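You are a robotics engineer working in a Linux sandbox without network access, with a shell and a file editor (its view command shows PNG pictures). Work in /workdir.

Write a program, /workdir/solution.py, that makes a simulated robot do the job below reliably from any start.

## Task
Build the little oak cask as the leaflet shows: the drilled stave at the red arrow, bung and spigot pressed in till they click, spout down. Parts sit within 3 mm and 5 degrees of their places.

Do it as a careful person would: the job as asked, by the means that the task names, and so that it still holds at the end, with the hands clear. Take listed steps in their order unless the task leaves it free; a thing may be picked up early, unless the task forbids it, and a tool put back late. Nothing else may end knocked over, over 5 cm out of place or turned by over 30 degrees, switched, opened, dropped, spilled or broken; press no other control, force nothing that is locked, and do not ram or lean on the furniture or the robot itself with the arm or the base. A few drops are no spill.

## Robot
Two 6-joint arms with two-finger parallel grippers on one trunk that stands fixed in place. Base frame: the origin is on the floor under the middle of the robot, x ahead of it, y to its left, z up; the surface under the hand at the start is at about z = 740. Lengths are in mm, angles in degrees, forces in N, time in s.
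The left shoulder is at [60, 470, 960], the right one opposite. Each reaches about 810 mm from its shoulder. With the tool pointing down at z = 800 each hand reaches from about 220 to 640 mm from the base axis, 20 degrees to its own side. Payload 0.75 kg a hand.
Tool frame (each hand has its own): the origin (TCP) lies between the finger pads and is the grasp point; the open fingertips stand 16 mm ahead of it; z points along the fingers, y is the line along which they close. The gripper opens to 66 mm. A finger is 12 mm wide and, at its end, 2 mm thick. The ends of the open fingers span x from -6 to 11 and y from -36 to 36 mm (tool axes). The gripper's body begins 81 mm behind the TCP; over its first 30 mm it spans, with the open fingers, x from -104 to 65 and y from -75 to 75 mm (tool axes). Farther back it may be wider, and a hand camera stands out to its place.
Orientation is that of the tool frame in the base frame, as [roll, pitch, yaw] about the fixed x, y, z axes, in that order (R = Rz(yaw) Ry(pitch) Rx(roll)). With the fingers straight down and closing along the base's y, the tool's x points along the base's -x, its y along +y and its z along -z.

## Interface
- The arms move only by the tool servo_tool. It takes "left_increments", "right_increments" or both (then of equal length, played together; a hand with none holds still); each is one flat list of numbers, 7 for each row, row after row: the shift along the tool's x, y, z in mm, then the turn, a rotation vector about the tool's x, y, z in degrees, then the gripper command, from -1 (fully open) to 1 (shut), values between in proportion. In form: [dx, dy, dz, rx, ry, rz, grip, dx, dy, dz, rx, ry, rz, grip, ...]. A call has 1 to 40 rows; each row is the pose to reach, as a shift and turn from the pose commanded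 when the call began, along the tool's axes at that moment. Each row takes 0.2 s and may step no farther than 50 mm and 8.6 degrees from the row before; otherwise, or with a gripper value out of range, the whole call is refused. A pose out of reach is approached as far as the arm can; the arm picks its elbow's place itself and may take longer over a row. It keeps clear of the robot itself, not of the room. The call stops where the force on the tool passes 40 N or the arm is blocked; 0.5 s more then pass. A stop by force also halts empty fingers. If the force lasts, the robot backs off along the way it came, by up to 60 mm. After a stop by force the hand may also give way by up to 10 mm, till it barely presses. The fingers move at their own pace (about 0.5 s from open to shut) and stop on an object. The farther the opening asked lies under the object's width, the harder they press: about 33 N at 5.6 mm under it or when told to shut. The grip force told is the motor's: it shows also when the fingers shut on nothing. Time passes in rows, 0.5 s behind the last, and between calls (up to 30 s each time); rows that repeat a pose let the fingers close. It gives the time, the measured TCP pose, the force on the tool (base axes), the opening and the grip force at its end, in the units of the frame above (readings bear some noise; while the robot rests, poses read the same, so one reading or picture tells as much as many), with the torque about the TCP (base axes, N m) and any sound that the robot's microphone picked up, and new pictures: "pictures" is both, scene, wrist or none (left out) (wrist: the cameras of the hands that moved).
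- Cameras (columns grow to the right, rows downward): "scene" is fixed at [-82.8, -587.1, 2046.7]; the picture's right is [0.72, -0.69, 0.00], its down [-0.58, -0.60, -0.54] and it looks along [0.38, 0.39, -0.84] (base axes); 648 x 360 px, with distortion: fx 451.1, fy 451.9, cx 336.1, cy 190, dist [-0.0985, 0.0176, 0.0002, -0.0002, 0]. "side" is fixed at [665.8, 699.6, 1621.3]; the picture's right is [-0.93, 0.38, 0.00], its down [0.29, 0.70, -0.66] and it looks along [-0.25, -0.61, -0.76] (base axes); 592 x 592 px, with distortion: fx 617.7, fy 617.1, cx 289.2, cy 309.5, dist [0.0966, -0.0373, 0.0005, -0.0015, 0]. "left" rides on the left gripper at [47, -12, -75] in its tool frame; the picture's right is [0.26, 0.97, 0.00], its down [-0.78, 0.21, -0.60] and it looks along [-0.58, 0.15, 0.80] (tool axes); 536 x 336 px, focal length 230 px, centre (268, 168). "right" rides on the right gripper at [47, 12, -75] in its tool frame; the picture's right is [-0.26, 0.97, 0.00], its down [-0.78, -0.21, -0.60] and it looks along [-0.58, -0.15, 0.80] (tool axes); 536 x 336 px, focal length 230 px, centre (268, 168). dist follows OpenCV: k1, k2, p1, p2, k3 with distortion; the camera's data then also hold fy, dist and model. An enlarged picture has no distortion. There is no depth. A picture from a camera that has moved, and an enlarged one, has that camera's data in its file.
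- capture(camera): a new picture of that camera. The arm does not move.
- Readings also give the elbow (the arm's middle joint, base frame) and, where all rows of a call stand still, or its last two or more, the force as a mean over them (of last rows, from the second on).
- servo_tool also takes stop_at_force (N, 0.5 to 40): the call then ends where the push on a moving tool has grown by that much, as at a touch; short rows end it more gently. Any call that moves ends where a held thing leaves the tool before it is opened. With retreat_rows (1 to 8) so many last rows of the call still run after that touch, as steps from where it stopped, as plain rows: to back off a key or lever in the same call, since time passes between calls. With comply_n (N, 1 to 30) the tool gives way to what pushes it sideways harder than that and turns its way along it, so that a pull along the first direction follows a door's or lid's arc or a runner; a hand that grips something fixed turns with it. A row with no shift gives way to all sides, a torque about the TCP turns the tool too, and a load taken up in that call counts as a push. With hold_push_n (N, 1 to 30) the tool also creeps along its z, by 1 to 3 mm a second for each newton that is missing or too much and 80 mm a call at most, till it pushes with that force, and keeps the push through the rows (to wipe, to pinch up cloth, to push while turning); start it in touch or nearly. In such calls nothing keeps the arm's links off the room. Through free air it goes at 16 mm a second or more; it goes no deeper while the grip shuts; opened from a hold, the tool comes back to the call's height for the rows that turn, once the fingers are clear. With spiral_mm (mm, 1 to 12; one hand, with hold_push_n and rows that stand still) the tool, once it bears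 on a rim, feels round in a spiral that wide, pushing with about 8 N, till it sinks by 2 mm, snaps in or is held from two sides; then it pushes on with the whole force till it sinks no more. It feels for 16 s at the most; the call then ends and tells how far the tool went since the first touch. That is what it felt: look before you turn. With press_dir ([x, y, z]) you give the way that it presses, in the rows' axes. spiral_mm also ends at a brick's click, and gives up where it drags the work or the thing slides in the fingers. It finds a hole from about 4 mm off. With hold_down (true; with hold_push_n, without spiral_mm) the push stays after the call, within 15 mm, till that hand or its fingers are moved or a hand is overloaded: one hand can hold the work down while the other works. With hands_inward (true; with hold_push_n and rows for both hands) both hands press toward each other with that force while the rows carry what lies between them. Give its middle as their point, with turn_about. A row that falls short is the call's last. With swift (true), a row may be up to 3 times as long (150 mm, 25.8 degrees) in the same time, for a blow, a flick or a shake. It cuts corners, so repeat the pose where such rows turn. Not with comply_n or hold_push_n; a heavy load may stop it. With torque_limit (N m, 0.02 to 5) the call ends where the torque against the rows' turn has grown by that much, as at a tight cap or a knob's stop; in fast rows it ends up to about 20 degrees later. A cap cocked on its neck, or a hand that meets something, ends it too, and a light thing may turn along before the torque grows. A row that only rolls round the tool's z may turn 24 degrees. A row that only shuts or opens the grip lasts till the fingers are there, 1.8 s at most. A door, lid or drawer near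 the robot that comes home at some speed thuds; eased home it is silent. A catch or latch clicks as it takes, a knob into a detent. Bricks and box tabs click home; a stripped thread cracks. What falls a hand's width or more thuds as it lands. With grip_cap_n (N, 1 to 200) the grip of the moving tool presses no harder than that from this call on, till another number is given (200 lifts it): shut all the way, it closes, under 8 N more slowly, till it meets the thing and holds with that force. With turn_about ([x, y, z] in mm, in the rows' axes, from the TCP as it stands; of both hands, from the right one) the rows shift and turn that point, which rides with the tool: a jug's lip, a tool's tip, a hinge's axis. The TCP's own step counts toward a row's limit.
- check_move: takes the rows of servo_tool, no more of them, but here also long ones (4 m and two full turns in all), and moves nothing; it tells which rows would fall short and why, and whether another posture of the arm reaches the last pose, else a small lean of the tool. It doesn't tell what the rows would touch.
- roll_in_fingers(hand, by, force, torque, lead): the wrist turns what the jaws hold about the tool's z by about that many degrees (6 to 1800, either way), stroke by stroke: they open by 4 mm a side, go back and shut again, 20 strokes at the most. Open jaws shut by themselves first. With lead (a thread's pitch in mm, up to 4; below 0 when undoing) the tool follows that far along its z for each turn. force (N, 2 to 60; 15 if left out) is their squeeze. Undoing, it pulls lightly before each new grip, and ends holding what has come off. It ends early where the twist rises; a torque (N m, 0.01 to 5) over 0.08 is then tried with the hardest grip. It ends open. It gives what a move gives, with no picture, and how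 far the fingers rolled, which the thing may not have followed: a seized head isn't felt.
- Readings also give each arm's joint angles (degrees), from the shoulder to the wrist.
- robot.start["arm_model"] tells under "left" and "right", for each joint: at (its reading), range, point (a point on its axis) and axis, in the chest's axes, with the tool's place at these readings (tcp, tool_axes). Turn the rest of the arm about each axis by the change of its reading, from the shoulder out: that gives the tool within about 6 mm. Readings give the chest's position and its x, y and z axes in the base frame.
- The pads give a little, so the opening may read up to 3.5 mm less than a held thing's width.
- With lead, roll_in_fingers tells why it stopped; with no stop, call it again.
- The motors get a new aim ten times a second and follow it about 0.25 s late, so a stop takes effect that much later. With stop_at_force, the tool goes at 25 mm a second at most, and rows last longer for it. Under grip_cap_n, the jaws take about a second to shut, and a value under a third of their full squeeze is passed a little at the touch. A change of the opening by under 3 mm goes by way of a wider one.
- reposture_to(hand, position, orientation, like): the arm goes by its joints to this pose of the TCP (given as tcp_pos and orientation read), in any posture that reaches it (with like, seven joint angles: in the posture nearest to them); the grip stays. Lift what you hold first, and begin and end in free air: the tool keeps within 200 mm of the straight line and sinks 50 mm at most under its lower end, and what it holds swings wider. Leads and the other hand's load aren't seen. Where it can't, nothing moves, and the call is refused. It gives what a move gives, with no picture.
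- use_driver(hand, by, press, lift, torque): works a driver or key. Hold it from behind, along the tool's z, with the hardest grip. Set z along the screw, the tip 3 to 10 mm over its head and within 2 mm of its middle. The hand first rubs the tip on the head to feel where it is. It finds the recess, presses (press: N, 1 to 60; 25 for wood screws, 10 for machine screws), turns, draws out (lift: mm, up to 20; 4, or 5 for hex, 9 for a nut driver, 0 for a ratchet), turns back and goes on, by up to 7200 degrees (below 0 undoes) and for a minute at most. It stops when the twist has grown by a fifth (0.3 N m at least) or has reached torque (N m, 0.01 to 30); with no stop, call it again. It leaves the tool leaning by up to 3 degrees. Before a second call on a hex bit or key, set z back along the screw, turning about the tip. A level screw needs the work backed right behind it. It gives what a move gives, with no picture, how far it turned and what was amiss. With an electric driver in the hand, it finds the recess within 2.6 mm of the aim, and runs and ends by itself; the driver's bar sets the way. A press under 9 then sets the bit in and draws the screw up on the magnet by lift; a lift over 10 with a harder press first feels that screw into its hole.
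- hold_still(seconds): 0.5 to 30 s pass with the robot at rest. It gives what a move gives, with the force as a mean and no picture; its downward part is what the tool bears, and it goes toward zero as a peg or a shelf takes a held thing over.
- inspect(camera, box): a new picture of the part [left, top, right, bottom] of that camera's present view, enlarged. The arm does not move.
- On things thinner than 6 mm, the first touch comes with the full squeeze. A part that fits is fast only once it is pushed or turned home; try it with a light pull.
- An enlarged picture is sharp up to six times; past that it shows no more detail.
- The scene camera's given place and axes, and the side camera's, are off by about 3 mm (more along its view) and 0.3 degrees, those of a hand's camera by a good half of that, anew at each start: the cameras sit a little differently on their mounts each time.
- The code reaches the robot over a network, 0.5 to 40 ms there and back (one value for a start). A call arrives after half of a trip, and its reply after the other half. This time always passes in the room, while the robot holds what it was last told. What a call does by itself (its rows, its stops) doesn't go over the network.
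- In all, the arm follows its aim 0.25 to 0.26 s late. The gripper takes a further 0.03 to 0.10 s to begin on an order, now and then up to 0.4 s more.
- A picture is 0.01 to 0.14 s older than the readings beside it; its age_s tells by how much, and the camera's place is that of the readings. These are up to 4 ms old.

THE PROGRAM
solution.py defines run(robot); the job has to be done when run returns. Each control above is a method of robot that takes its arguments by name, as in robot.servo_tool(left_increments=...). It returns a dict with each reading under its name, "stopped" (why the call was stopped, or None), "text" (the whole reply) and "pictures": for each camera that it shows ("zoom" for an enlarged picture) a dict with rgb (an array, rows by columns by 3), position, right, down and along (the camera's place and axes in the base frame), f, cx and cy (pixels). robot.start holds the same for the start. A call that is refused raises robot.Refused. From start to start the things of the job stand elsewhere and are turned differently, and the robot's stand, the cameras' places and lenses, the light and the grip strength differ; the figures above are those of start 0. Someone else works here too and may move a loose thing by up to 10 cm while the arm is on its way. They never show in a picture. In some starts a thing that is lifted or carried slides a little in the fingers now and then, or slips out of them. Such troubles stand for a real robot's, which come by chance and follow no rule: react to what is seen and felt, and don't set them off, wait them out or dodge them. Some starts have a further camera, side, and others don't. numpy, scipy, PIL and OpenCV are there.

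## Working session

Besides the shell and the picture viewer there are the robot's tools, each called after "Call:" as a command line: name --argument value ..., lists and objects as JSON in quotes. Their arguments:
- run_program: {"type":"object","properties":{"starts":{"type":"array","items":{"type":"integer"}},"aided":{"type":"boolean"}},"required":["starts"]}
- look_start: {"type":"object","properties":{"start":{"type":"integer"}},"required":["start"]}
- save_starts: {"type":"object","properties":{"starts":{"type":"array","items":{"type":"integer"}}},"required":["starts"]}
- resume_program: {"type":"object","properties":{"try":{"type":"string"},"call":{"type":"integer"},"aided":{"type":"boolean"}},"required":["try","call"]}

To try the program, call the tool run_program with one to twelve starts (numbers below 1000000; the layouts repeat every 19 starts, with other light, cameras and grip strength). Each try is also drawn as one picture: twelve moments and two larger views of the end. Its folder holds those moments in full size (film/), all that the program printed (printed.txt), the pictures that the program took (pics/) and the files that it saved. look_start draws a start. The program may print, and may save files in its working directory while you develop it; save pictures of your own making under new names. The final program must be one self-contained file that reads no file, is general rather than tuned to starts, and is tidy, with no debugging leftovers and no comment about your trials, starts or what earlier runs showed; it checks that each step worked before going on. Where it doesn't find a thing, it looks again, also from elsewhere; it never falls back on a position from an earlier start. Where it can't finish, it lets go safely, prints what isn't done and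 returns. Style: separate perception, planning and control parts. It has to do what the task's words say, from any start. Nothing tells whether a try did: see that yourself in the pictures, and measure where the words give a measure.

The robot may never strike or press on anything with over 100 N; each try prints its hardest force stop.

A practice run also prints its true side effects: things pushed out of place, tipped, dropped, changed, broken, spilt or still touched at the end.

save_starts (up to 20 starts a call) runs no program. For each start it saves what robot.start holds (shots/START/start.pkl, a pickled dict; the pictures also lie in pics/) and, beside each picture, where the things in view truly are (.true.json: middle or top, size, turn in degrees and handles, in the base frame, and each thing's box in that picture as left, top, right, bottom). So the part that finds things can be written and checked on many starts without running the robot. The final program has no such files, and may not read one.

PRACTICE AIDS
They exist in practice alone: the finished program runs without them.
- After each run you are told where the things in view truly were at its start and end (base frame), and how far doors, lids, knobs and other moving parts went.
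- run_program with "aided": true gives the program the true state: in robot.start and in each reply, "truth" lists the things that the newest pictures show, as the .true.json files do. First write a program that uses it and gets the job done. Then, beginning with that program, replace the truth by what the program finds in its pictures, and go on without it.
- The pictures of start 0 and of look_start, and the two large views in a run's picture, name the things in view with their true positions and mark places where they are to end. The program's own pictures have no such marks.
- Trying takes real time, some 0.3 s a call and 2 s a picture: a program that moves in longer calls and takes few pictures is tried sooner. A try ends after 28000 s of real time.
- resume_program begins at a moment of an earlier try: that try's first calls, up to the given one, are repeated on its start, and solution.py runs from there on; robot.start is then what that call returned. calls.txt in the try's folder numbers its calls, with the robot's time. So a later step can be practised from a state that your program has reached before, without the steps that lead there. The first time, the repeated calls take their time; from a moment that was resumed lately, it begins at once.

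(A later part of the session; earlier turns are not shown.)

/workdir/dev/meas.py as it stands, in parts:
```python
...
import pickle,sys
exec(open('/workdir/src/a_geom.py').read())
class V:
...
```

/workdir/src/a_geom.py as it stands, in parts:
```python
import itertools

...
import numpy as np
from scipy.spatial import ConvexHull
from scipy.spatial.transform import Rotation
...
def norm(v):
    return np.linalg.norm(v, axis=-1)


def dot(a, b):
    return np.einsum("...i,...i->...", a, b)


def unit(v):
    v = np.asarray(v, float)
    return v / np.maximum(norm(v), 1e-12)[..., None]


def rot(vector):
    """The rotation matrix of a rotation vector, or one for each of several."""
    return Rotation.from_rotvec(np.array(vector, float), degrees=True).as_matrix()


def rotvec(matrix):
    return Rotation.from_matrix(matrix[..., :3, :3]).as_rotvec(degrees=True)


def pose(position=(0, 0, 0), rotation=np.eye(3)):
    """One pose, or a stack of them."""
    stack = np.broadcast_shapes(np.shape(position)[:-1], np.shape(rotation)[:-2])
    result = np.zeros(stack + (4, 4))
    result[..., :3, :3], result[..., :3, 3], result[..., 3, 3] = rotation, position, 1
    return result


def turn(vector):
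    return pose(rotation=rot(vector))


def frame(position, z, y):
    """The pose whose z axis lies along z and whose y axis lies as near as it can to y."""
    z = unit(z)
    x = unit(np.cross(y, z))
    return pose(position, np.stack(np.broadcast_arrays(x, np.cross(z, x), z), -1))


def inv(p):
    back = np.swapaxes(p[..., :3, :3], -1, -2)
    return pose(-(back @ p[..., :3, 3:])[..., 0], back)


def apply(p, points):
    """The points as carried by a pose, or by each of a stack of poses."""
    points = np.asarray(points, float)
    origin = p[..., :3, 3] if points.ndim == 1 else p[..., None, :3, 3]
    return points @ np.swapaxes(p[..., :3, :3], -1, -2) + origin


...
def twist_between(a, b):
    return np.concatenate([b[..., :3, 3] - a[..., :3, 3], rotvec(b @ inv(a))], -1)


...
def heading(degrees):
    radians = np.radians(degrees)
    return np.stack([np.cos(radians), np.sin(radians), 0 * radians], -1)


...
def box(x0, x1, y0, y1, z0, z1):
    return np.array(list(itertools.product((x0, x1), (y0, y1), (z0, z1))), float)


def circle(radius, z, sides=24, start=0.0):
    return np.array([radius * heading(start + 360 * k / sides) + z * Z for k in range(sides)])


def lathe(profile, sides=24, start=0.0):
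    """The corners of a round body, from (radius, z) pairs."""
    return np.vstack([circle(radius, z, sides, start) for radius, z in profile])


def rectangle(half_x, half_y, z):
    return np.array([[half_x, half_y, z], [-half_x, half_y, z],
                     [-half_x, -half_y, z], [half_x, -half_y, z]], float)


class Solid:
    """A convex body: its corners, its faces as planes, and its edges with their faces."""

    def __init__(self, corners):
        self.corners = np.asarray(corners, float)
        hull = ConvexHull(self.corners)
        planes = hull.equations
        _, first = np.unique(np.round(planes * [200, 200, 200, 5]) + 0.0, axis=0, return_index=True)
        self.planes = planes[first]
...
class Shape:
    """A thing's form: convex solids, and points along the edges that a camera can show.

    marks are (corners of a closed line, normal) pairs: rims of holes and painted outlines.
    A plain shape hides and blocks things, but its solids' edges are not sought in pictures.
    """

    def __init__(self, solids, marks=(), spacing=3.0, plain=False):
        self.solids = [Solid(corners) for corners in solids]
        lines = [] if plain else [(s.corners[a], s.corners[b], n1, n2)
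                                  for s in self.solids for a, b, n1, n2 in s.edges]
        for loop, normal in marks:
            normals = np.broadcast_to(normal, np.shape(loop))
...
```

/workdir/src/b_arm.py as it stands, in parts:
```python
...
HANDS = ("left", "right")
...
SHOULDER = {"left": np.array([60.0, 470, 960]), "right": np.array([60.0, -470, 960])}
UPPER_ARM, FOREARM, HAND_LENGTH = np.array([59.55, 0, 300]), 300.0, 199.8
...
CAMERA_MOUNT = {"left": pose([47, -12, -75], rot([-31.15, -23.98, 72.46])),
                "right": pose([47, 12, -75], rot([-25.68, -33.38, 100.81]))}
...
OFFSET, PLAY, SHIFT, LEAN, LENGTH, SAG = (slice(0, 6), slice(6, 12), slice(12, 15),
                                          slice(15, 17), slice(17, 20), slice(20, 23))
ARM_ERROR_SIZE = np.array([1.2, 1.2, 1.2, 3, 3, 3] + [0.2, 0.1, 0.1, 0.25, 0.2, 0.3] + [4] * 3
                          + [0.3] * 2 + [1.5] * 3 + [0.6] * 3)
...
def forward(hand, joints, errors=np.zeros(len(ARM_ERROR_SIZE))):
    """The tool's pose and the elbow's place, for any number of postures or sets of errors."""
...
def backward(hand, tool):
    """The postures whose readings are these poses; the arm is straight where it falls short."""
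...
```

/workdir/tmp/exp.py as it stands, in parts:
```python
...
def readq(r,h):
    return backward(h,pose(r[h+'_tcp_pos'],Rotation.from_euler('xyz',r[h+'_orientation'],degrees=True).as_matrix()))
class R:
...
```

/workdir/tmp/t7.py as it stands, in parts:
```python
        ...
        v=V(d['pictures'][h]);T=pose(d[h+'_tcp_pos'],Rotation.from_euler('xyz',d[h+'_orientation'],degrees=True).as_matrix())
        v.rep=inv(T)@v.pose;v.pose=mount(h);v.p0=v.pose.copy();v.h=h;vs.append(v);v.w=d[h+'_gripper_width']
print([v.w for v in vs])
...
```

```bash
cd /workdir
python3 - <<'E'
s=open('/workdir/src/a_geom.py').read()
i=s.index('class Solid:')
s=s[:i]+'''def cover(corners, spacing):
    """Points spread over the surface of a convex body, its corners among them."""
    points = [corners]
    for a, b, c in corners[ConvexHull(corners).simplices]:
        steps = int(2 * max(norm(a - b), norm(b - c), norm(c - a)) / spacing) + 1
        i, j = np.tril_indices(steps + 1)
        points.append(a + np.outer(i, b - a) / steps + np.outer(j, c - b) / steps)
    points = np.vstack(points)
    return points[np.unique(np.round(points / spacing), axis=0, return_index=True)[1]]


class Solid:
    """A convex body: its corners, its faces as planes, and its edges with their faces."""

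    def __init__(self, corners):
        self.corners = np.asarray(corners, float)
        hull = ConvexHull(self.corners)
        planes = hull.equations
        _, first = np.unique(np.round(planes * [200, 200, 200, 5]) + 0.0, axis=0, return_index=True)
        self.planes = planes[first]
        self.centre = (self.corners.min(0) + self.corners.max(0)) / 2
        self.radius = norm(self.corners - self.centre).max()
        self.edges = []
        for i, (simplex, neighbours) in enumerate(zip(hull.simplices, hull.neighbors)):
            for k, j in enumerate(neighbours):
                if i < j and planes[i, :3] @ planes[j, :3] < 0.9995:
                    self.edges.append((*np.delete(simplex, k), planes[i, :3], planes[j, :3]))

    def distance(self, points):
        """A lower bound of the points' distances, negative inside."""
        flat = points.reshape(-1, 3)
        return (self.planes[:, :3] @ flat.T + self.planes[:, 3:]).max(0).reshape(points.shape[:-1])

    def hides(self, eyes, points, slack):
        """Which points lie behind this body as seen from their eyes; slack grows the body."""
        hidden = passes_near(eyes, points, self.centre, self.radius + abs(slack))
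        if hidden.any():
            outside = self.planes[:, :3] @ eyes[hidden].T + self.planes[:, 3:] - slack
            rate = self.planes[:, :3] @ (points - eyes)[hidden].T
            crossing = -outside / np.where(np.abs(rate) < 1e-9, 1e-9, rate)
            enter = np.where(rate <= -1e-9, crossing, 0).max(0)
            leave = np.where(rate > -1e-9, crossing, 1).min(0)
            hidden[hidden] = np.maximum(enter, 0) < np.minimum(leave, 1)
        return hidden


def passes_near(starts, ends, centre, radius):
    rays, to_centre = ends - starts, centre - starts
    along = np.clip(dot(rays, to_centre) / dot(rays, rays), 0, 1)
    miss = rays * along[..., None] - to_centre
    return dot(miss, miss) < radius ** 2


class Shape:
    """A thing's form: convex solids, and points along the edges that a camera can show.

    marks are (corners of a closed line, normal) pairs: rims of holes and painted outlines.
    blocks are solids that hide and obstruct things but whose edges are not sought in pictures.
    A slim shape obstructs others with its convex hull.
    """

    def __init__(self, solids=(), marks=(), blocks=(), spacing=3.0, slim=False):
        self.solids = [Solid(corners) for corners in (*solids, *blocks)]
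        corners = np.vstack([solid.corners for solid in self.solids])
        self.bulk = [Solid(corners)] if slim else self.solids
        self.corners = corners
        self.centre = (corners.min(0) + corners.max(0)) / 2
        self.radius = norm(corners - self.centre).max()
        lines = [(solid.corners[a], solid.corners[b], n1, n2)
                 for solid in self.solids[:len(solids)] for a, b, n1, n2 in solid.edges]
        rows = self._sample(lines, spacing)
        points, n1, n2 = rows[:, :3], rows[:, 6:9], rows[:, 9:]
        rows = rows[self._ends_face(points, n1, n2) | self._ends_face(points, n2, n1)]
        lines = [(a, b, n, n) for loop, normal in marks
                 for a, b, n in zip(loop, np.roll(loop, -1, 0), np.broadcast_to(normal, loop.shape))]
        rows = np.vstack([rows, self._sample(lines, spacing)])
        self.points, self.tangents, self.normal1, self.normal2 = np.split(rows, 4, 1)
        bend = dot(self.normal1, self.normal2)
        self.rounded = (bend > 0.85) & (bend < 0.99999)

    @staticmethod
    def _sample(lines, spacing):
        rows = []
        for a, b, n1, n2 in lines:
            length = norm(b - a)
            if length > 1.2:
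                count = max(1, round(length / spacing))
                rows += [np.r_[a + (b - a) * (k + 0.5) / count, (b - a) / length, n1, n2]
                         for k in range(count)]
        return np.array(rows).reshape(-1, 12)

    def _ends_face(self, points, normal, other):
        """Whether an exposed face ends at these points, rather than running on flush."""
        outward = 0.3 * unit(other - normal * dot(normal, other)[:, None])
        exposed = self.distance(points - outward + 0.02 * normal) > 0
        meets_wall = self.distance(points + outward + 0.02 * normal) < 0
        drops_off = self.distance(points + outward - 0.02 * normal) > 0
        return exposed & (meets_wall | drops_off)

    def facing(self, eye):
        """The edge points that face the eye; of rounded surfaces, those on the outline."""
        to_eye = eye - self.points
        front1, front2 = dot(self.normal1, to_eye) > 0, dot(self.normal2, to_eye) > 0
        return np.flatnonzero(np.where(self.rounded, front1 != front2, front1 | front2))

    def distance(self, points):
        return np.min([solid.distance(points) for solid in self.solids], 0)

    def nudged(self, at, twist):
        """The pose after a twist about the shape's middle."""
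        return nudged(at @ pose(self.centre), twist) @ pose(-self.centre)

    def twist(self, a, b):
        return twist_between(a @ pose(self.centre), b @ pose(self.centre))


class Body:
    """A shape at a pose."""

    def __init__(self, name, shape, at):
        self.name, self.shape, self.pose = name, shape, at

    @property
    def centre(self):
        return apply(self.pose, self.shape.centre)

    def hides(self, eyes, points, slack=0.0):
        hidden = passes_near(eyes, points, self.centre, self.shape.radius + abs(slack))
        if hidden.any():
            back = inv(self.pose)
            eyes = apply(back, np.broadcast_to(eyes, points.shape)[hidden])
            points = apply(back, points[hidden])
            hidden[hidden] = np.any([solid.hides(eyes, points, slack)
                                     for solid in self.shape.solids], 0)
        return hidden

    def distance(self, points):
        return self.shape.distance(apply(inv(self.pose), points))


def hidden_by(bodies, eyes, points, slack=-0.15):
    hidden = np.zeros(points.shape[:-1], bool)
    for body in bodies:
        hidden |= body.hides(eyes, points, slack)
    return hidden
'''
open('/workdir/src/a_geom.py','w').write(s)
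E
cat > src/c_kit.py <<'E'


# ======================================================================================
# The shapes of the kit and of the robot.
# ======================================================================================

# The kit's own frame has its origin in the middle of the base's top face.
MAT_LEVEL, TABLE_LEVEL = -39.5, -49.5
SLOT_RADIUS, TAP_SLOT = 52.6, 180
STAVE_HEIGHT, TENON_LENGTH = 150, 14
STAVE_STEPS = ((63, 0, 18), (60.5, 18, 73), (58, 73, 123), (55.5, 123, 150))
TAP_HOLE_HEIGHT = 48


def kit_shape():
    slot = rectangle(3.9, 9.4, 0) + SLOT_RADIUS * X
    marks = [(apply(turn(36 * k * Z), slot), Z) for k in range(10)]
    marks += [(circle(9.6, 0, 16), Z), (np.array([[-63, 0, 0], [-72, 10, 0], [-72, -10, 0.0]]), Z)]
    solids = [lathe([(72.1, 0), (72.1, -20)], 20, 9), box(-80, 80, -80, 80, MAT_LEVEL, -20),
              box(-200, 108, -432, 410, TABLE_LEVEL, MAT_LEVEL),
              box(-180, -140, 165, 265, MAT_LEVEL, MAT_LEVEL + 22),
              box(-159, -135, -7, 11, MAT_LEVEL, MAT_LEVEL + 20)]
    marks += [(circle(9, MAT_LEVEL + 22, 16) + [-160, 187, 0], Z)]
    for x in (-70, 35):
        solids.append(box(x - 18, x + 18, 109, 379, MAT_LEVEL, MAT_LEVEL + 18))
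        marks += [(rectangle(4, 9.6, MAT_LEVEL + 18) + [x, 244 + 54 * k, 0], Z) for k in range(-2, 3)]
    return Shape(solids, marks, [box(-240, 600, -900, 900, TABLE_LEVEL - 40, TABLE_LEVEL)], 4)


def leaflet_shape():
    """An A3 sheet that leans back on its stand; the origin is the middle of its lower edge."""
    sheet = apply(turn(30 * Y), box(0, 2, -210, 210, 0, 297))
    stand = np.vstack([apply(turn(30 * Y), box(4, 5, -190, 190, 10, 200)), box(10, 190, -200, 200, 0, 1)])
    return Shape([sheet], blocks=[stand], spacing=10)


def stave_shape(drilled=False):
    """x points out of the cask and z up; the origin is in the shoulder, over the tenon."""
    solids = [box(-3.6, 3.6, -9, 9, -TENON_LENGTH, 0)]
    for radius, low, high in STAVE_STEPS:
        section = np.vstack([radius * heading(np.linspace(-17, 17, 7)) - SLOT_RADIUS * X,
                             [[-7, -14.2, 0], [-7, 14.2, 0]]])
        solids.append(np.vstack([section + low * Z, section + high * Z]))
    marks = [(apply(pose([x, 0, TAP_HOLE_HEIGHT], rot(90 * Y)), circle(6, 0, 12)), np.sign(x) * X)
             for x in (-7, 8) if drilled]
    return Shape(solids, marks, slim=True)


def hoop_shape(radius, height, wall=2.0):
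    pieces = [np.array([r * heading(15.0 * (k + j)) + z * Z for r in (radius - wall + 0.5, radius - 0.1)
                        for j in (0, 1) for z in (0, height)]) for k in range(24)]
    outward = circle(1, 0, 60, 3)
    rims = [(circle(radius, height, 60), Z), (circle(radius - wall, height, 60), Z),
            (circle(radius, 0, 60), outward), (circle(radius - wall, 0, 60), -outward)]
    return Shape(marks=rims, blocks=pieces, spacing=7)


def lid_shape():
    """The origin is in the underside of the rim."""
    return Shape([lathe([(43, -12), (43, 0)], 32), lathe([(55, 0), (55, 6)], 40),
                  lathe([(19, 6), (19, 20)])], [(circle(9, 20, 16), Z)])


def bung_shape():
    """The origin is in the underside of the head."""
    return Shape([lathe([(8, -15), (8.5, 0)], 20), lathe([(13.5, 0), (13.5, 12), (11.5, 14)])], spacing=2)


def spigot_shape():
    """The plug points along x from the origin; the spout points down."""
    plug = apply(turn(90 * Y), lathe([(5.5, 0), (5.5, 8), (4, 14)], 16))
    return Shape([box(-38, 0, -7, 7, -9, 9), plug, box(-33, -7, -3, 3, 13, 21),
                  lathe([(4, -9), (4, -22)], 16) - 31 * X], spacing=2)


def finger_solids(side, opening=0.0):
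    """The blade of a finger and its root, in the tool's frame."""
    def section(z, x0, x1, y0, y1):
        return [(x, side * (opening / 2 + y), z) for x in (x0, x1) for y in (y0, y1)]

    blade = section(15.5, -1, 8.8, 0, 1.8) + section(-40, -11, 22.3, 0, 17)
    root = section(-40, -11, 22.3, 0, 17) + section(-52, -14, 31, 0, 23) + section(-81, -14, 31, 0, 36)
    return np.array(blade), np.array(root)


def open_fingers_shape():
    """The edges by which a hand's camera finds its own place on the hand."""
    blades, roots = zip(*[finger_solids(side, FULL_OPENING) for side in (1, -1)])
    windows = [(np.array([[4.5, 0, -5.1], [14.1, 0, -40], [-2.2, 0, -40]]) + side * FULL_OPENING / 2 * Y,
                -side * Y) for side in (1, -1)]
    return Shape(blades, windows, roots, 1.5)


FULL_OPENING = 66.0
PAD = np.array([2.5, 0, 6])
KIT, LEAFLET, OPEN_FINGERS = kit_shape(), leaflet_shape(), open_fingers_shape()
FINGERS = {side: Shape(blocks=finger_solids(side)) for side in (1, -1)}
PALM = Shape(blocks=[box(-20, 30, -75, 75, -100, -75), box(-30, 30, -35, 35, -150, -100),
                     box(-104, -30, -25, 25, -125, -81), box(30, 65, -30, 30, -110, -65),
                     box(-30, 30, -32, 32, -225, -150)])
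LIMB = Shape(blocks=[box(-32, 32, -32, 32, -20, 320)])
E
cat > src/d_vision.py <<'E'


# ======================================================================================
# Perception: laying the edges of known shapes onto the edges in pictures.
# ======================================================================================

EDGE_BY_CHANCE = 0.25


class View:
    """A picture without distortion, and the pose of its camera (x right, y down, z ahead)."""

    def __init__(self, picture, at=None, occluders=()):
        self.rgb, self.focal = picture["rgb"], picture["f"]
        self.middle = np.array([picture["cx"], picture["cy"]]) - 0.5
        self.size = np.array(self.rgb.shape[1::-1])
        self.pose, self.occluders = at, list(occluders)
        if "dist" in picture:
            lens, ideal = (np.array([[self.focal, 0, self.middle[0]], [0, fy, self.middle[1]], [0, 0, 1]])
                           for fy in (picture["fy"], self.focal))
            self.rgb = cv2.undistort(self.rgb, lens, np.asarray(picture["dist"]), None, ideal)
        smooth = cv2.GaussianBlur(np.log(self.rgb.astype(np.float32) + 25), (0, 0), 0.9)
        gx, gy = cv2.Scharr(smooth, -1, 1, 0) / 32, cv2.Scharr(smooth, -1, 0, 1) / 32
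        self.tensor = np.stack([dot(gx, gx), dot(gx, gy), dot(gy, gy)], -1)
        self._ridges = {}

    @property
    def eye(self):
        return self.pose[:3, 3]

    def project(self, points):
        local = apply(inv(self.pose), points)
        return local[..., :2] / np.maximum(local[..., 2:], 1) * self.focal + self.middle

    def rays(self, pixels):
        flat = (np.asarray(pixels, float) - self.middle) / self.focal
        return unit(np.concatenate([flat, np.ones_like(flat[..., :1])], -1)) @ self.pose[:3, :3].T

    def shows(self, points, bodies=()):
        pixels = self.project(points)
        seen = (((pixels > 3) & (pixels < self.size - 4)).all(-1)
                & ((points - self.eye) @ self.pose[:3, 2] > 20))
        seen[seen] = ~(hidden_by(bodies, self.eye, points[seen])
                       | hidden_by(self.occluders, self.eye, points[seen], 1.0))
        return seen

    @staticmethod
    def _edge_strength(tensor, nx, ny):
        """The squared contrast across a line with this normal, and how like an edge it is (0 to 1)."""
        across = np.maximum(tensor[..., 0] * nx * nx + tensor[..., 1] * 2 * nx * ny
                            + tensor[..., 2] * ny * ny, 0)
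        along = tensor[..., 0] + tensor[..., 2] - across
        return across, (across / (across + 6 * along + 0.03 ** 2)) ** 2

    def ridges(self, blur):
        """For eight directions, how much more edge lies near each pixel than in its surroundings."""
        if blur not in self._ridges:
            maps = []
            for nx, ny, _ in heading(22.5 * np.arange(8)).tolist():
                across, strength = self._edge_strength(self.tensor, nx, ny)
                strength *= across > cv2.blur(across, (5, 5))
                ridge = cv2.GaussianBlur(strength, (0, 0), blur) - cv2.blur(strength, (8 * blur + 7,) * 2)
                maps.append(np.pad(ridge[1:-1, 1:-1], 1).astype(np.float16))
            self._ridges[blur] = np.array(maps)
        return self._ridges[blur]

    def edges_near(self, pixels, normals, reach):
        """The offsets and strengths of the edges that cross each pixel's normal."""
        offsets = np.arange(-reach, reach + 0.01, 0.75)
        grid = (pixels[:, None] + normals[:, None] * offsets[:, None]).astype(np.float32)
        tensor = cv2.remap(self.tensor, grid[..., 0], grid[..., 1], cv2.INTER_CUBIC)
        across, strength = self._edge_strength(tensor, normals[:, :1], normals[:, 1:])
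        contrast = np.sqrt(across)
        before, at, after = contrast[:, :-2], contrast[:, 1:-1], contrast[:, 2:]
        fine = 0.5 * (before - after) / np.minimum(before - 2 * at + after, -1e-9)
        strength = np.clip(strength[:, 1:-1], 0, 1) * ((at > before) & (at >= after))
        best = np.argsort(-strength, 1)[:, :int(reach / 2) + 1]
        return (np.take_along_axis(offsets[1:-1] + 0.75 * np.clip(fine, -0.5, 0.5), best, 1),
                np.take_along_axis(strength, best, 1))


class Outline:
    """The edge points of a body that a view should show, weighted by how sparse they are there."""

    def __init__(self, view, body, others):
        shape, self.view = body.shape, view
        chosen = shape.facing(apply(inv(body.pose), view.eye))
        chosen = chosen[view.shows(apply(body.pose, shape.points[chosen]), [body, *others])]
        self.points, self.tangents, self.centre = shape.points[chosen], shape.tangents[chosen], shape.centre
        pixels, normals, _ = self.linearise(body.pose)
        self.directions = np.round(np.arctan2(normals[:, 1], normals[:, 0]) / np.pi * 8).astype(int) % 8
        self.weights = 1 / cKDTree(pixels).query_ball_point(pixels, 2.5, return_length=True)

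    def linearise(self, at):
        """The points' pixels, their edges' normals, and how a twist moves them along those."""
        view, points = self.view, apply(at, self.points)
        pixels = view.project(points)
        along = unit(view.project(points + 0.1 * self.tangents @ at[:3, :3].T) - pixels)
        normals = along[:, ::-1] * [-1, 1]
        depth = np.maximum((points - view.eye) @ view.pose[:3, 2:3], 1)
        slopes = (np.c_[normals * view.focal, -dot(normals, pixels - view.middle)] / depth
                  @ view.pose[:3, :3].T)
        return pixels, normals, np.c_[slopes, np.radians(np.cross(points - apply(at, self.centre), slopes))]

    def ridge_score(self, poses, blur, most=250):
        step = len(self.points) // most + 1
        local = apply((inv(self.view.pose) @ poses).astype(np.float32), self.points[::step])
        pixels = local[..., :2] * (self.view.focal / np.maximum(local[..., 2:], 1)) + (self.view.middle + 0.5)
        pixels = np.clip(pixels, 0, self.view.size - 1).astype(np.int32)
        found = self.view.ridges(blur)[self.directions[::step], pixels[..., 1], pixels[..., 0]]
        return found.astype(np.float32) @ self.weights[::step] * step


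@dataclass
class Fit:
    """A pose found for a body. score grows with the edges met; share is the part that was met."""
    pose: np.ndarray
    spread: np.ndarray
    score: float = 0.0
    share: float = 0.0
    lead: float = 0.0


def outlines_of(views, body, others):
    return [o for o in (Outline(view, body, others) for view in views) if len(o.points)]


def refine(views, body, start, spread, others, reaches=(7, 3.5), tolerance=0.8):
    """Draw the body from the start onto the nearest edges; spread is the doubt in body.pose."""
    shape, at, stiffness = body.shape, start, np.linalg.inv(spread)
    for reach in reaches:
        outlines = outlines_of(views, Body(body.name, shape, at), others)
        if not outlines:
            return Fit(start, spread)
        rows = []
        for outline in outlines:
            pixels, normals, slopes = outline.linearise(at)
            rows.append((slopes, *outline.view.edges_near(pixels, normals, reach), outline.weights))
        slopes, offsets, strengths, weights = map(np.concatenate, zip(*rows))
        so_far, twist = shape.twist(body.pose, at), np.zeros(6)
        for width in np.geomspace(max(reach / 2.5, tolerance), tolerance, 7):
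            match = strengths * np.exp(-0.5 * ((offsets - (slopes @ twist)[:, None]) / width) ** 2)
            match *= (weights / (match.sum(1) + 0.15) / (2 * width ** 2))[:, None]
            information = (slopes.T * match.sum(1)) @ slopes + stiffness
            twist = np.linalg.solve(information, slopes.T @ dot(match, offsets) - stiffness @ so_far)
        at = shape.nudged(at, twist)
    met = (strengths * np.exp(-0.5 * ((offsets - (slopes @ twist)[:, None]) / (1.25 * tolerance)) ** 2)).max(1)
    surprise = (so_far + twist) @ stiffness @ (so_far + twist) / 2
    return Fit(at, np.linalg.inv(information), weights @ (met - EDGE_BY_CHANCE) - surprise / 2,
               weights @ met / weights.sum())


def locate(views, body, spread, others=(), tries=4, samples=2000, tolerance=0.8):
    """The best pose of a body within its doubt; lead tells how far it beats any other pose."""
    shape, outlines = body.shape, outlines_of(views, body, others)
    if not outlines:
        return Fit(body.pose, spread)
    slopes = np.vstack([outline.linearise(body.pose)[2] for outline in outlines])
    slopes = np.linalg.qr(slopes, mode="r") / np.sqrt(len(slopes))
    root = np.linalg.cholesky(spread)
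    _, pixel_doubts, axes = np.linalg.svd(slopes @ root)
    root = root @ axes[:len(pixel_doubts)].T
    starts = [body.pose]
    if pixel_doubts[0] > 0.8:
        random = np.random.default_rng(0)
        count = int(min(samples, 60 * np.prod(1 + pixel_doubts)))
        draws, step = np.zeros((1, len(pixel_doubts))), 1.3 * np.ones(len(pixel_doubts))
        for fineness in (1, 0.4, 0.15):
            draws = np.vstack([draws, draws[random.integers(len(draws), size=count)]
                               + step * random.normal(size=(count, len(step)))])
            blur = min((1, 2, 4), key=lambda b: abs(b - fineness * (0.5 + pixel_doubts[0] / 4)))
            poses = shape.nudged(body.pose, draws @ root.T)
            scores = (sum(outline.ridge_score(poses, blur) for outline in outlines) * (1 + blur)
                      - dot(draws, draws) / 4)
            draws = draws[distinct(draws * pixel_doubts, scores, 1.5, 16)]
            step, count = np.minimum(0.6, 1.2 * blur / pixel_doubts), count // 2 + 50
        starts += list(shape.nudged(body.pose, draws[:tries] @ root.T))
    fits = sorted((refine(views, body, start, spread, others, tolerance=tolerance) for start in starts),
                  key=lambda fit: -fit.score)
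    best = refine(views, body, fits[0].pose, spread, others, (3.5,), tolerance)
    rivals = [fit.score for fit in fits if norm(slopes @ shape.twist(best.pose, fit.pose)) > 2]
    best.lead = best.score - max([0, *rivals])
    return best


def distinct(places, scores, apart, most):
    """The indices of the best-scored places, leaving out any that lie near a better one."""
    chosen, left = [], np.argsort(-scores)
    while len(left) and len(chosen) < most:
        chosen.append(left[0])
        left = left[norm(places[left] - places[left[0]]) > apart]
    return chosen
E
sed -i 's/^import itertools$/import itertools\nfrom dataclasses import dataclass/; s/from scipy.spatial import ConvexHull/from scipy.spatial import ConvexHull, cKDTree/' src/a_geom.py
cat > src/e_world.py <<'E'


# ======================================================================================
# Perception: one Kalman filter over the arms' errors, the cameras' mounts and all things.
# ======================================================================================

FIXED_CAMERAS = ("scene", "side")


def doubt(mm, degrees):
    """The covariance of a twist, from one size or three for its shift and for its turn."""
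    return np.diag(np.r_[np.broadcast_to(mm, 3), np.broadcast_to(degrees, 3)] ** 2.0)


def camera_pose(picture):
    return frame(picture["position"], picture["along"], picture["down"])


def arm_bodies(hand, tool, elbow, opening):
    wrist = apply(tool, -HAND_LENGTH * Z)
    sideways = np.cross(Z, wrist - SHOULDER[hand])
    return [Body(hand, PALM, tool),
            *[Body(hand, FINGERS[side], tool @ pose(side * opening / 2 * Y)) for side in (1, -1)],
            Body(hand, LIMB, frame(elbow, wrist - elbow, sideways)),
            Body(hand, LIMB, frame(SHOULDER[hand], elbow - SHOULDER[hand], sideways))]


class Thing(Body):
    """A body whose pose is estimated: in the room, or in the hand that holds it."""

    def __init__(self, name, shape, slot):
        super().__init__(name, shape, np.eye(4))
        self.slot, self.anchor, self.holder = slot, np.eye(4), None


class World:
    def __init__(self, start):
        self.state, self.spread = np.zeros(0), np.zeros((0, 0))
        self.things, self.joints, self.opening = [], {}, {}
        self.arm_slots = {hand: self._new_slot(np.diag(ARM_ERROR_SIZE ** 2)) for hand in HANDS}
        self.mounts = dict(CAMERA_MOUNT)
        self.camera_slots = {hand: self._new_slot(doubt(1.7, 0.2)) for hand in HANDS}
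        for name in FIXED_CAMERAS:
            if name in start["pictures"]:
                self.mounts[name] = camera_pose(start["pictures"][name])
                self.camera_slots[name] = self._new_slot(doubt([3, 3, 6], 0.3))
        self.read(start)

    def _new_slot(self, spread):
        self.state = np.r_[self.state, np.zeros(len(spread))]
        self.spread = block_diag(self.spread, spread)
        return np.arange(len(self.state) - len(spread), len(self.state))

    def read(self, reply):
        """Take in new readings. A joint that has moved lies anywhere in its play again."""
        for hand in HANDS:
            axes = Rotation.from_euler("xyz", reply[hand + "_orientation"], degrees=True).as_matrix()
            joints = backward(hand, pose(reply[hand + "_tcp_pos"], axes))
            if hand in self.joints:
                play = self.arm_slots[hand][PLAY]
                kept = np.exp(-np.abs(joints - self.joints[hand]) / 1.5)
                self.state[play] *= kept
                self.spread[play] *= kept[:, None]
                self.spread[:, play] *= kept
                self.spread[play, play] += ARM_ERROR_SIZE[PLAY] ** 2 * (1 - kept ** 2)
            self.joints[hand], self.opening[hand] = joints, reply[hand + "_gripper_width"]
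        self._refresh()

    def reach(self, hand, joints):
        """Where the tool and the elbow truly are at these readings."""
        return forward(hand, joints, self.state[self.arm_slots[hand]])

    def posture(self, hand, tool):
        """The readings at which the tool truly has this pose."""
        errors = self.state[self.arm_slots[hand]]
        aim = pose(-errors[SHIFT]) @ tool
        for _ in range(2):
            joints = backward(hand, aim) - errors[OFFSET] - errors[PLAY]
            aim = aim @ inv(forward(hand, joints, errors)[0]) @ tool
        return backward(hand, aim) - errors[OFFSET] - errors[PLAY]

    def tool(self, hand, state=None):
        state = self.state if state is None else state
        return forward(hand, self.joints[hand], state[..., self.arm_slots[hand]])[0]

    def mount(self, name, state=None):
        twist = (self.state if state is None else state)[..., self.camera_slots[name]]
        return self.mounts[name] @ pose(twist[..., :3], rot(twist[..., 3:]))

    def camera(self, name, state=None):
        return self.tool(name, state) @ self.mount(name, state) if name in HANDS else self.mount(name, state)

    def _pose_of(self, thing, state):
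        twist = state[..., thing.slot]
        if thing.holder is None:
            return thing.shape.nudged(thing.anchor, twist)
        return self.tool(thing.holder, state) @ nudged(pose(PAD), twist) @ pose(-PAD) @ thing.anchor

    def _refresh(self):
        for thing in self.things:
            thing.pose = self._pose_of(thing, self.state)

    def add(self, name, shape, at, spread):
        thing = Thing(name, shape, self._new_slot(spread))
        self.things.append(thing)
        self.put(thing, at, spread)
        return thing

    def put(self, thing, at, spread, holder=None):
        """Start afresh on a thing. The doubt of a held one is about the pads, in the tool's axes."""
        thing.holder, thing.anchor = holder, inv(self.tool(holder)) @ at if holder else at
        self.state[thing.slot] = self.spread[thing.slot] = self.spread[:, thing.slot] = 0
        self.loosen(thing, spread)
        self._refresh()

    def loosen(self, thing, spread):
        self.spread[np.ix_(thing.slot, thing.slot)] += spread

    def held_by(self, hand):
        return [thing for thing in self.things if thing.holder == hand]

    def arm(self, hand):
        return arm_bodies(hand, *self.reach(hand, self.joints[hand]), self.opening[hand])

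    def view(self, name, picture):
        return View(picture, self.camera(name), self.arm("left") + self.arm("right"))

    def measure(self, name, view, thing, sure=(4.0, 0.3, 1.5), **search):
        """Find a thing in the view just taken by this camera, and learn from it if it is clear."""
        others = [other for other in self.things if other is not thing]
        return self._measure(name, view, thing, lambda state: self._pose_of(thing, state),
                             others, sure, doubt(0.2, 0.08), search)

    def measure_fingers(self, hand, view):
        """Learn where the camera sits on the hand from the open fingers in its view."""
        view = copy.copy(view)
        view.occluders = []
        return self._measure(hand, view, Body(hand, OPEN_FINGERS, self.tool(hand)),
                             lambda state: self.tool(hand, state), [], (8.0, 0.35, 2.0), doubt(0.5, 0.5), {})

    def _measure(self, name, view, body, pose_of, others, sure, noise, search):
        camera, start = self.camera(name), pose_of(self.state)

        def seeming_twist(state):
            return body.shape.twist(start, camera @ inv(self.camera(name, state)) @ pose_of(state))

        slopes = seeming_twist(self.state + 0.01 * np.eye(len(self.state))).T / 0.01
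        expected = slopes @ self.spread @ slopes.T + noise
        view.pose = camera
        fit = locate([view], body, expected, others, **search)
        if np.any(np.array([fit.score, fit.share, fit.lead]) < sure):
            return None
        gain = self.spread @ slopes.T @ np.linalg.inv(expected)
        seen, change = body.shape.twist(start, fit.pose), np.zeros(len(self.state))
        for _ in range(3):
            change = gain @ (seen - seeming_twist(self.state + change) + slopes @ change)
        self.state += change
        self.spread -= gain @ (expected - fit.spread) @ gain.T
        self.spread = (self.spread + self.spread.T) / 2
        self._refresh()
        view.pose, view.occluders = self.camera(name), self.arm("left") + self.arm("right")
        return fit

    def doubt_between(self, thing, point, other):
        """The covariance of a point that rides on a thing, as placed in the other's frame."""
        def place(state):
            return apply(inv(self._pose_of(other, state)) @ self._pose_of(thing, state), point)

        slopes = (place(self.state + 0.01 * np.eye(len(self.state))) - place(self.state)).T / 0.01
        return slopes @ self.spread @ slopes.T
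E
sed -i 's/^import itertools$/import copy\nimport itertools/; s/^from scipy.spatial import ConvexHull/from scipy.linalg import block_diag\nfrom scipy.spatial import ConvexHull/' src/a_geom.py
cat > dev/lib.py <<'E'
import os
os.environ['OPENBLAS_NUM_THREADS']='1'
import glob,pickle,time,sys,json
exec(compile(''.join(open(f).read() for f in sorted(glob.glob('/workdir/src/*.py'))),'/workdir/tmp/all.py','exec'))
open('/workdir/tmp/all.py','w').write(''.join(open(f).read() for f in sorted(glob.glob('/workdir/src/*.py'))))
np.set_printoptions(precision=2,suppress=True,linewidth=170)
exec(open('/workdir/dev/draw.py').read())
def truth(s):
    out={}
    for f in glob.glob(f'/workdir/shots/{s%19}/pics/*.true.json'):
        for t in json.load(open(f))['things']: out[t['name'],tuple(t['centre'])]=t
    return list(out.values())
def true_base(s):
    return [np.array(t['centre'][:2]+[789.5])-[-160,243,0] for t in truth(s) if t['name']=='charred stick'][0]
E
cat > dev/draw.py <<'E'
def draw(v,bodies,sc=2,col=(0,255,0),im=None,others=(),occ=True):
    if im is None: im=cv2.resize(v.rgb[:,:,::-1],None,fx=sc,fy=sc,interpolation=cv2.INTER_CUBIC)
    if not occ: v=copy.copy(v);v.occluders=[]
    for b in bodies:
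        o=Outline(v,b,[x for x in [*bodies,*others] if x is not b])
        for u in (v.project(apply(b.pose,o.points))+.5)*sc-.5:
            cv2.circle(im,(int(round(u[0]*16)),int(round(u[1]*16))),11,col,-1,cv2.LINE_AA,4)
    return im
def wire(v,bodies,sc=2,col=(0,255,255),im=None):
    if im is None: im=cv2.resize(v.rgb[:,:,::-1],None,fx=sc,fy=sc,interpolation=cv2.INTER_CUBIC)
    for b in bodies:
        for s in b.shape.solids:
            P=apply(b.pose,s.corners);u=(v.project(P)+.5)*sc-.5;d=(P-v.eye)@v.pose[:3,2]
            for a,c,_,_ in s.edges:
                if min(d[a],d[c])>5 and np.abs(u[[a,c]]).max()<2e4:cv2.line(im,tuple(u[a].round().astype(int).tolist()),tuple(u[c].round().astype(int).tolist()),col,1,cv2.LINE_AA)
    return im
def sheet(ims,nc,name='/workdir/tmp/m.png',labels=None):
    h=max(i.shape[0] for i in ims);w=max(i.shape[1] for i in ims);M=np.zeros(((len(ims)+nc-1)//nc*h,nc*w,3),np.uint8)
    for k,i in enumerate(ims):
        i=np.ascontiguousarray(i);cv2.putText(i,str(labels[k] if labels else k),(3,14),0,0.5,(255,255,0),1);M[k//nc*h:k//nc*h+i.shape[0],k%nc*w:k%nc*w+i.shape[1]]=i
    cv2.imwrite(name,M)
E
cat > tmp/t1.py <<'E'
exec(open('dev/lib.py').read())
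ims=[]
for s in range(19):
    d=pickle.load(open(f'shots/{s}/start.pkl','rb'));t=time.time()
    w=World(d);kit=w.add('kit',KIT,pose([520,0,789.5]),doubt([50,70,4],[.1,.1,2]))
    v=w.view('scene',d['pictures']['scene']);f=w.measure('scene',v,kit,samples=8000,sure=(0,0,0))
    o=f'{s} {kit.pose[:3,3]-true_base(s)} {rotvec(kit.pose)} {f.score:.0f} {f.share:.2f} {f.lead:.0f}'
    for h in HANDS:
        u=w.view(h,d['pictures'][h]);g=w.measure_fingers(h,u);f=w.measure(h,u,kit,sure=(0,0,0))
        o+=f' | {g and round(g.share,2)} '+(f'{f.score:.0f} {f.share:.2f} {f.lead:.0f}' if f else 'none')
        if s in(1,6,13):ims.append(draw(u,[kit],1))
    if s in(1,6,13):ims.append(draw(v,[kit],1))
    print(o,round(time.time()-t,1))
sheet(ims,3)
E
python3 tmp/t1.py
```

```text
0 [ 4.38 25.89 -3.6 ] [-0.01 -0.05 -0.05] 21 0.35 10 | 0.69 0 0.00 0 | 0.68 0 0.00 0 1.9
1 [-3.38 -2.5  -0.34] [-0.   -0.   -0.05] 79 0.48 79 | 0.72 0 0.00 0 | 0.69 0 0.00 0 2.2
2 [9.44 1.82 1.51] [-0.03  0.01  0.06] 43 0.39 26 | 0.7 0 0.00 0 | 0.63 0 0.00 0 1.8
3 [3.66 7.33 0.08] [-0.   -0.    0.07] 63 0.40 63 | 0.68 0 0.00 0 | 0.65 0 0.00 0 2.0
4 [-2.29  4.7   0.54] [ 0.01 -0.    0.13] 29 0.38 22 | 0.71 0 0.00 0 | 0.74 0 0.00 0 2.1
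5 [-3.43  3.96 -1.29] [-0.02 -0.01 -0.04] 86 0.47 64 | 0.73 0 0.00 0 | 0.72 0 0.00 0 1.8
6 [-0.32  0.35 -2.76] [-0.   -0.01  0.09] 43 0.39 43 | 0.69 0 0.00 0 | 0.61 0 0.00 0 1.8
7 [2.03 3.86 0.65] [-0.03 -0.02  0.13] 69 0.43 69 | 0.71 0 0.00 0 | 0.71 0 0.00 0 1.9
8 [-4.44 -1.75  0.55] [-0.01 -0.   -0.05] 40 0.43 9 | 0.68 0 0.00 0 | 0.61 0 0.00 0 1.9
9 [2.1  8.4  1.67] [ 0.   -0.01 -0.21] 48 0.43 25 | 0.69 0 0.00 0 | 0.66 0 0.00 0 2.0
10 [-5.69  3.1  -0.33] [-0.03 -0.01  0.35] 59 0.41 59 | 0.73 0 0.00 0 | 0.68 0 0.00 0 1.9
11 [1.72 9.68 0.26] [-0.01 -0.01 -0.12] 92 0.43 85 | 0.67 0 0.00 0 | 0.67 0 0.00 0 2.0
12 [0.93 1.82 0.84] [-0.03 -0.   -0.16] 124 0.50 81 | 0.71 0 0.00 0 | 0.69 0 0.00 0 2.1
13 [-5.17  1.18  2.03] [ 0.    0.   -0.31] 44 0.42 44 | 0.71 0 0.00 0 | 0.73 0 0.00 0 2.0
14 [-7.92  2.34  0.01] [ 0.01  0.   -0.08] 84 0.46 71 | 0.71 0 0.00 0 | 0.67 0 0.00 0 2.0
15 [ 4.14  2.9  -0.88] [ 0.   -0.02 -0.06] 116 0.49 116 | 0.63 0 0.00 0 | 0.6 0 0.00 0 2.0
16 [-3.17  5.03  1.26] [ 0.01 -0.   -0.03] 72 0.46 56 | 0.72 0 0.00 0 | 0.69 0 0.00 0 1.8
17 [ 4.59 -1.36  2.07] [-0.   -0.    0.41] 48 0.38 40 | 0.73 0 0.00 0 | 0.62 0 0.00 0 1.8
18 [-3.34  2.1  -1.65] [0.   0.   0.12] 62 0.43 32 | 0.63 0 0.00 0 | 0.62 0 0.00 0 1.7
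```

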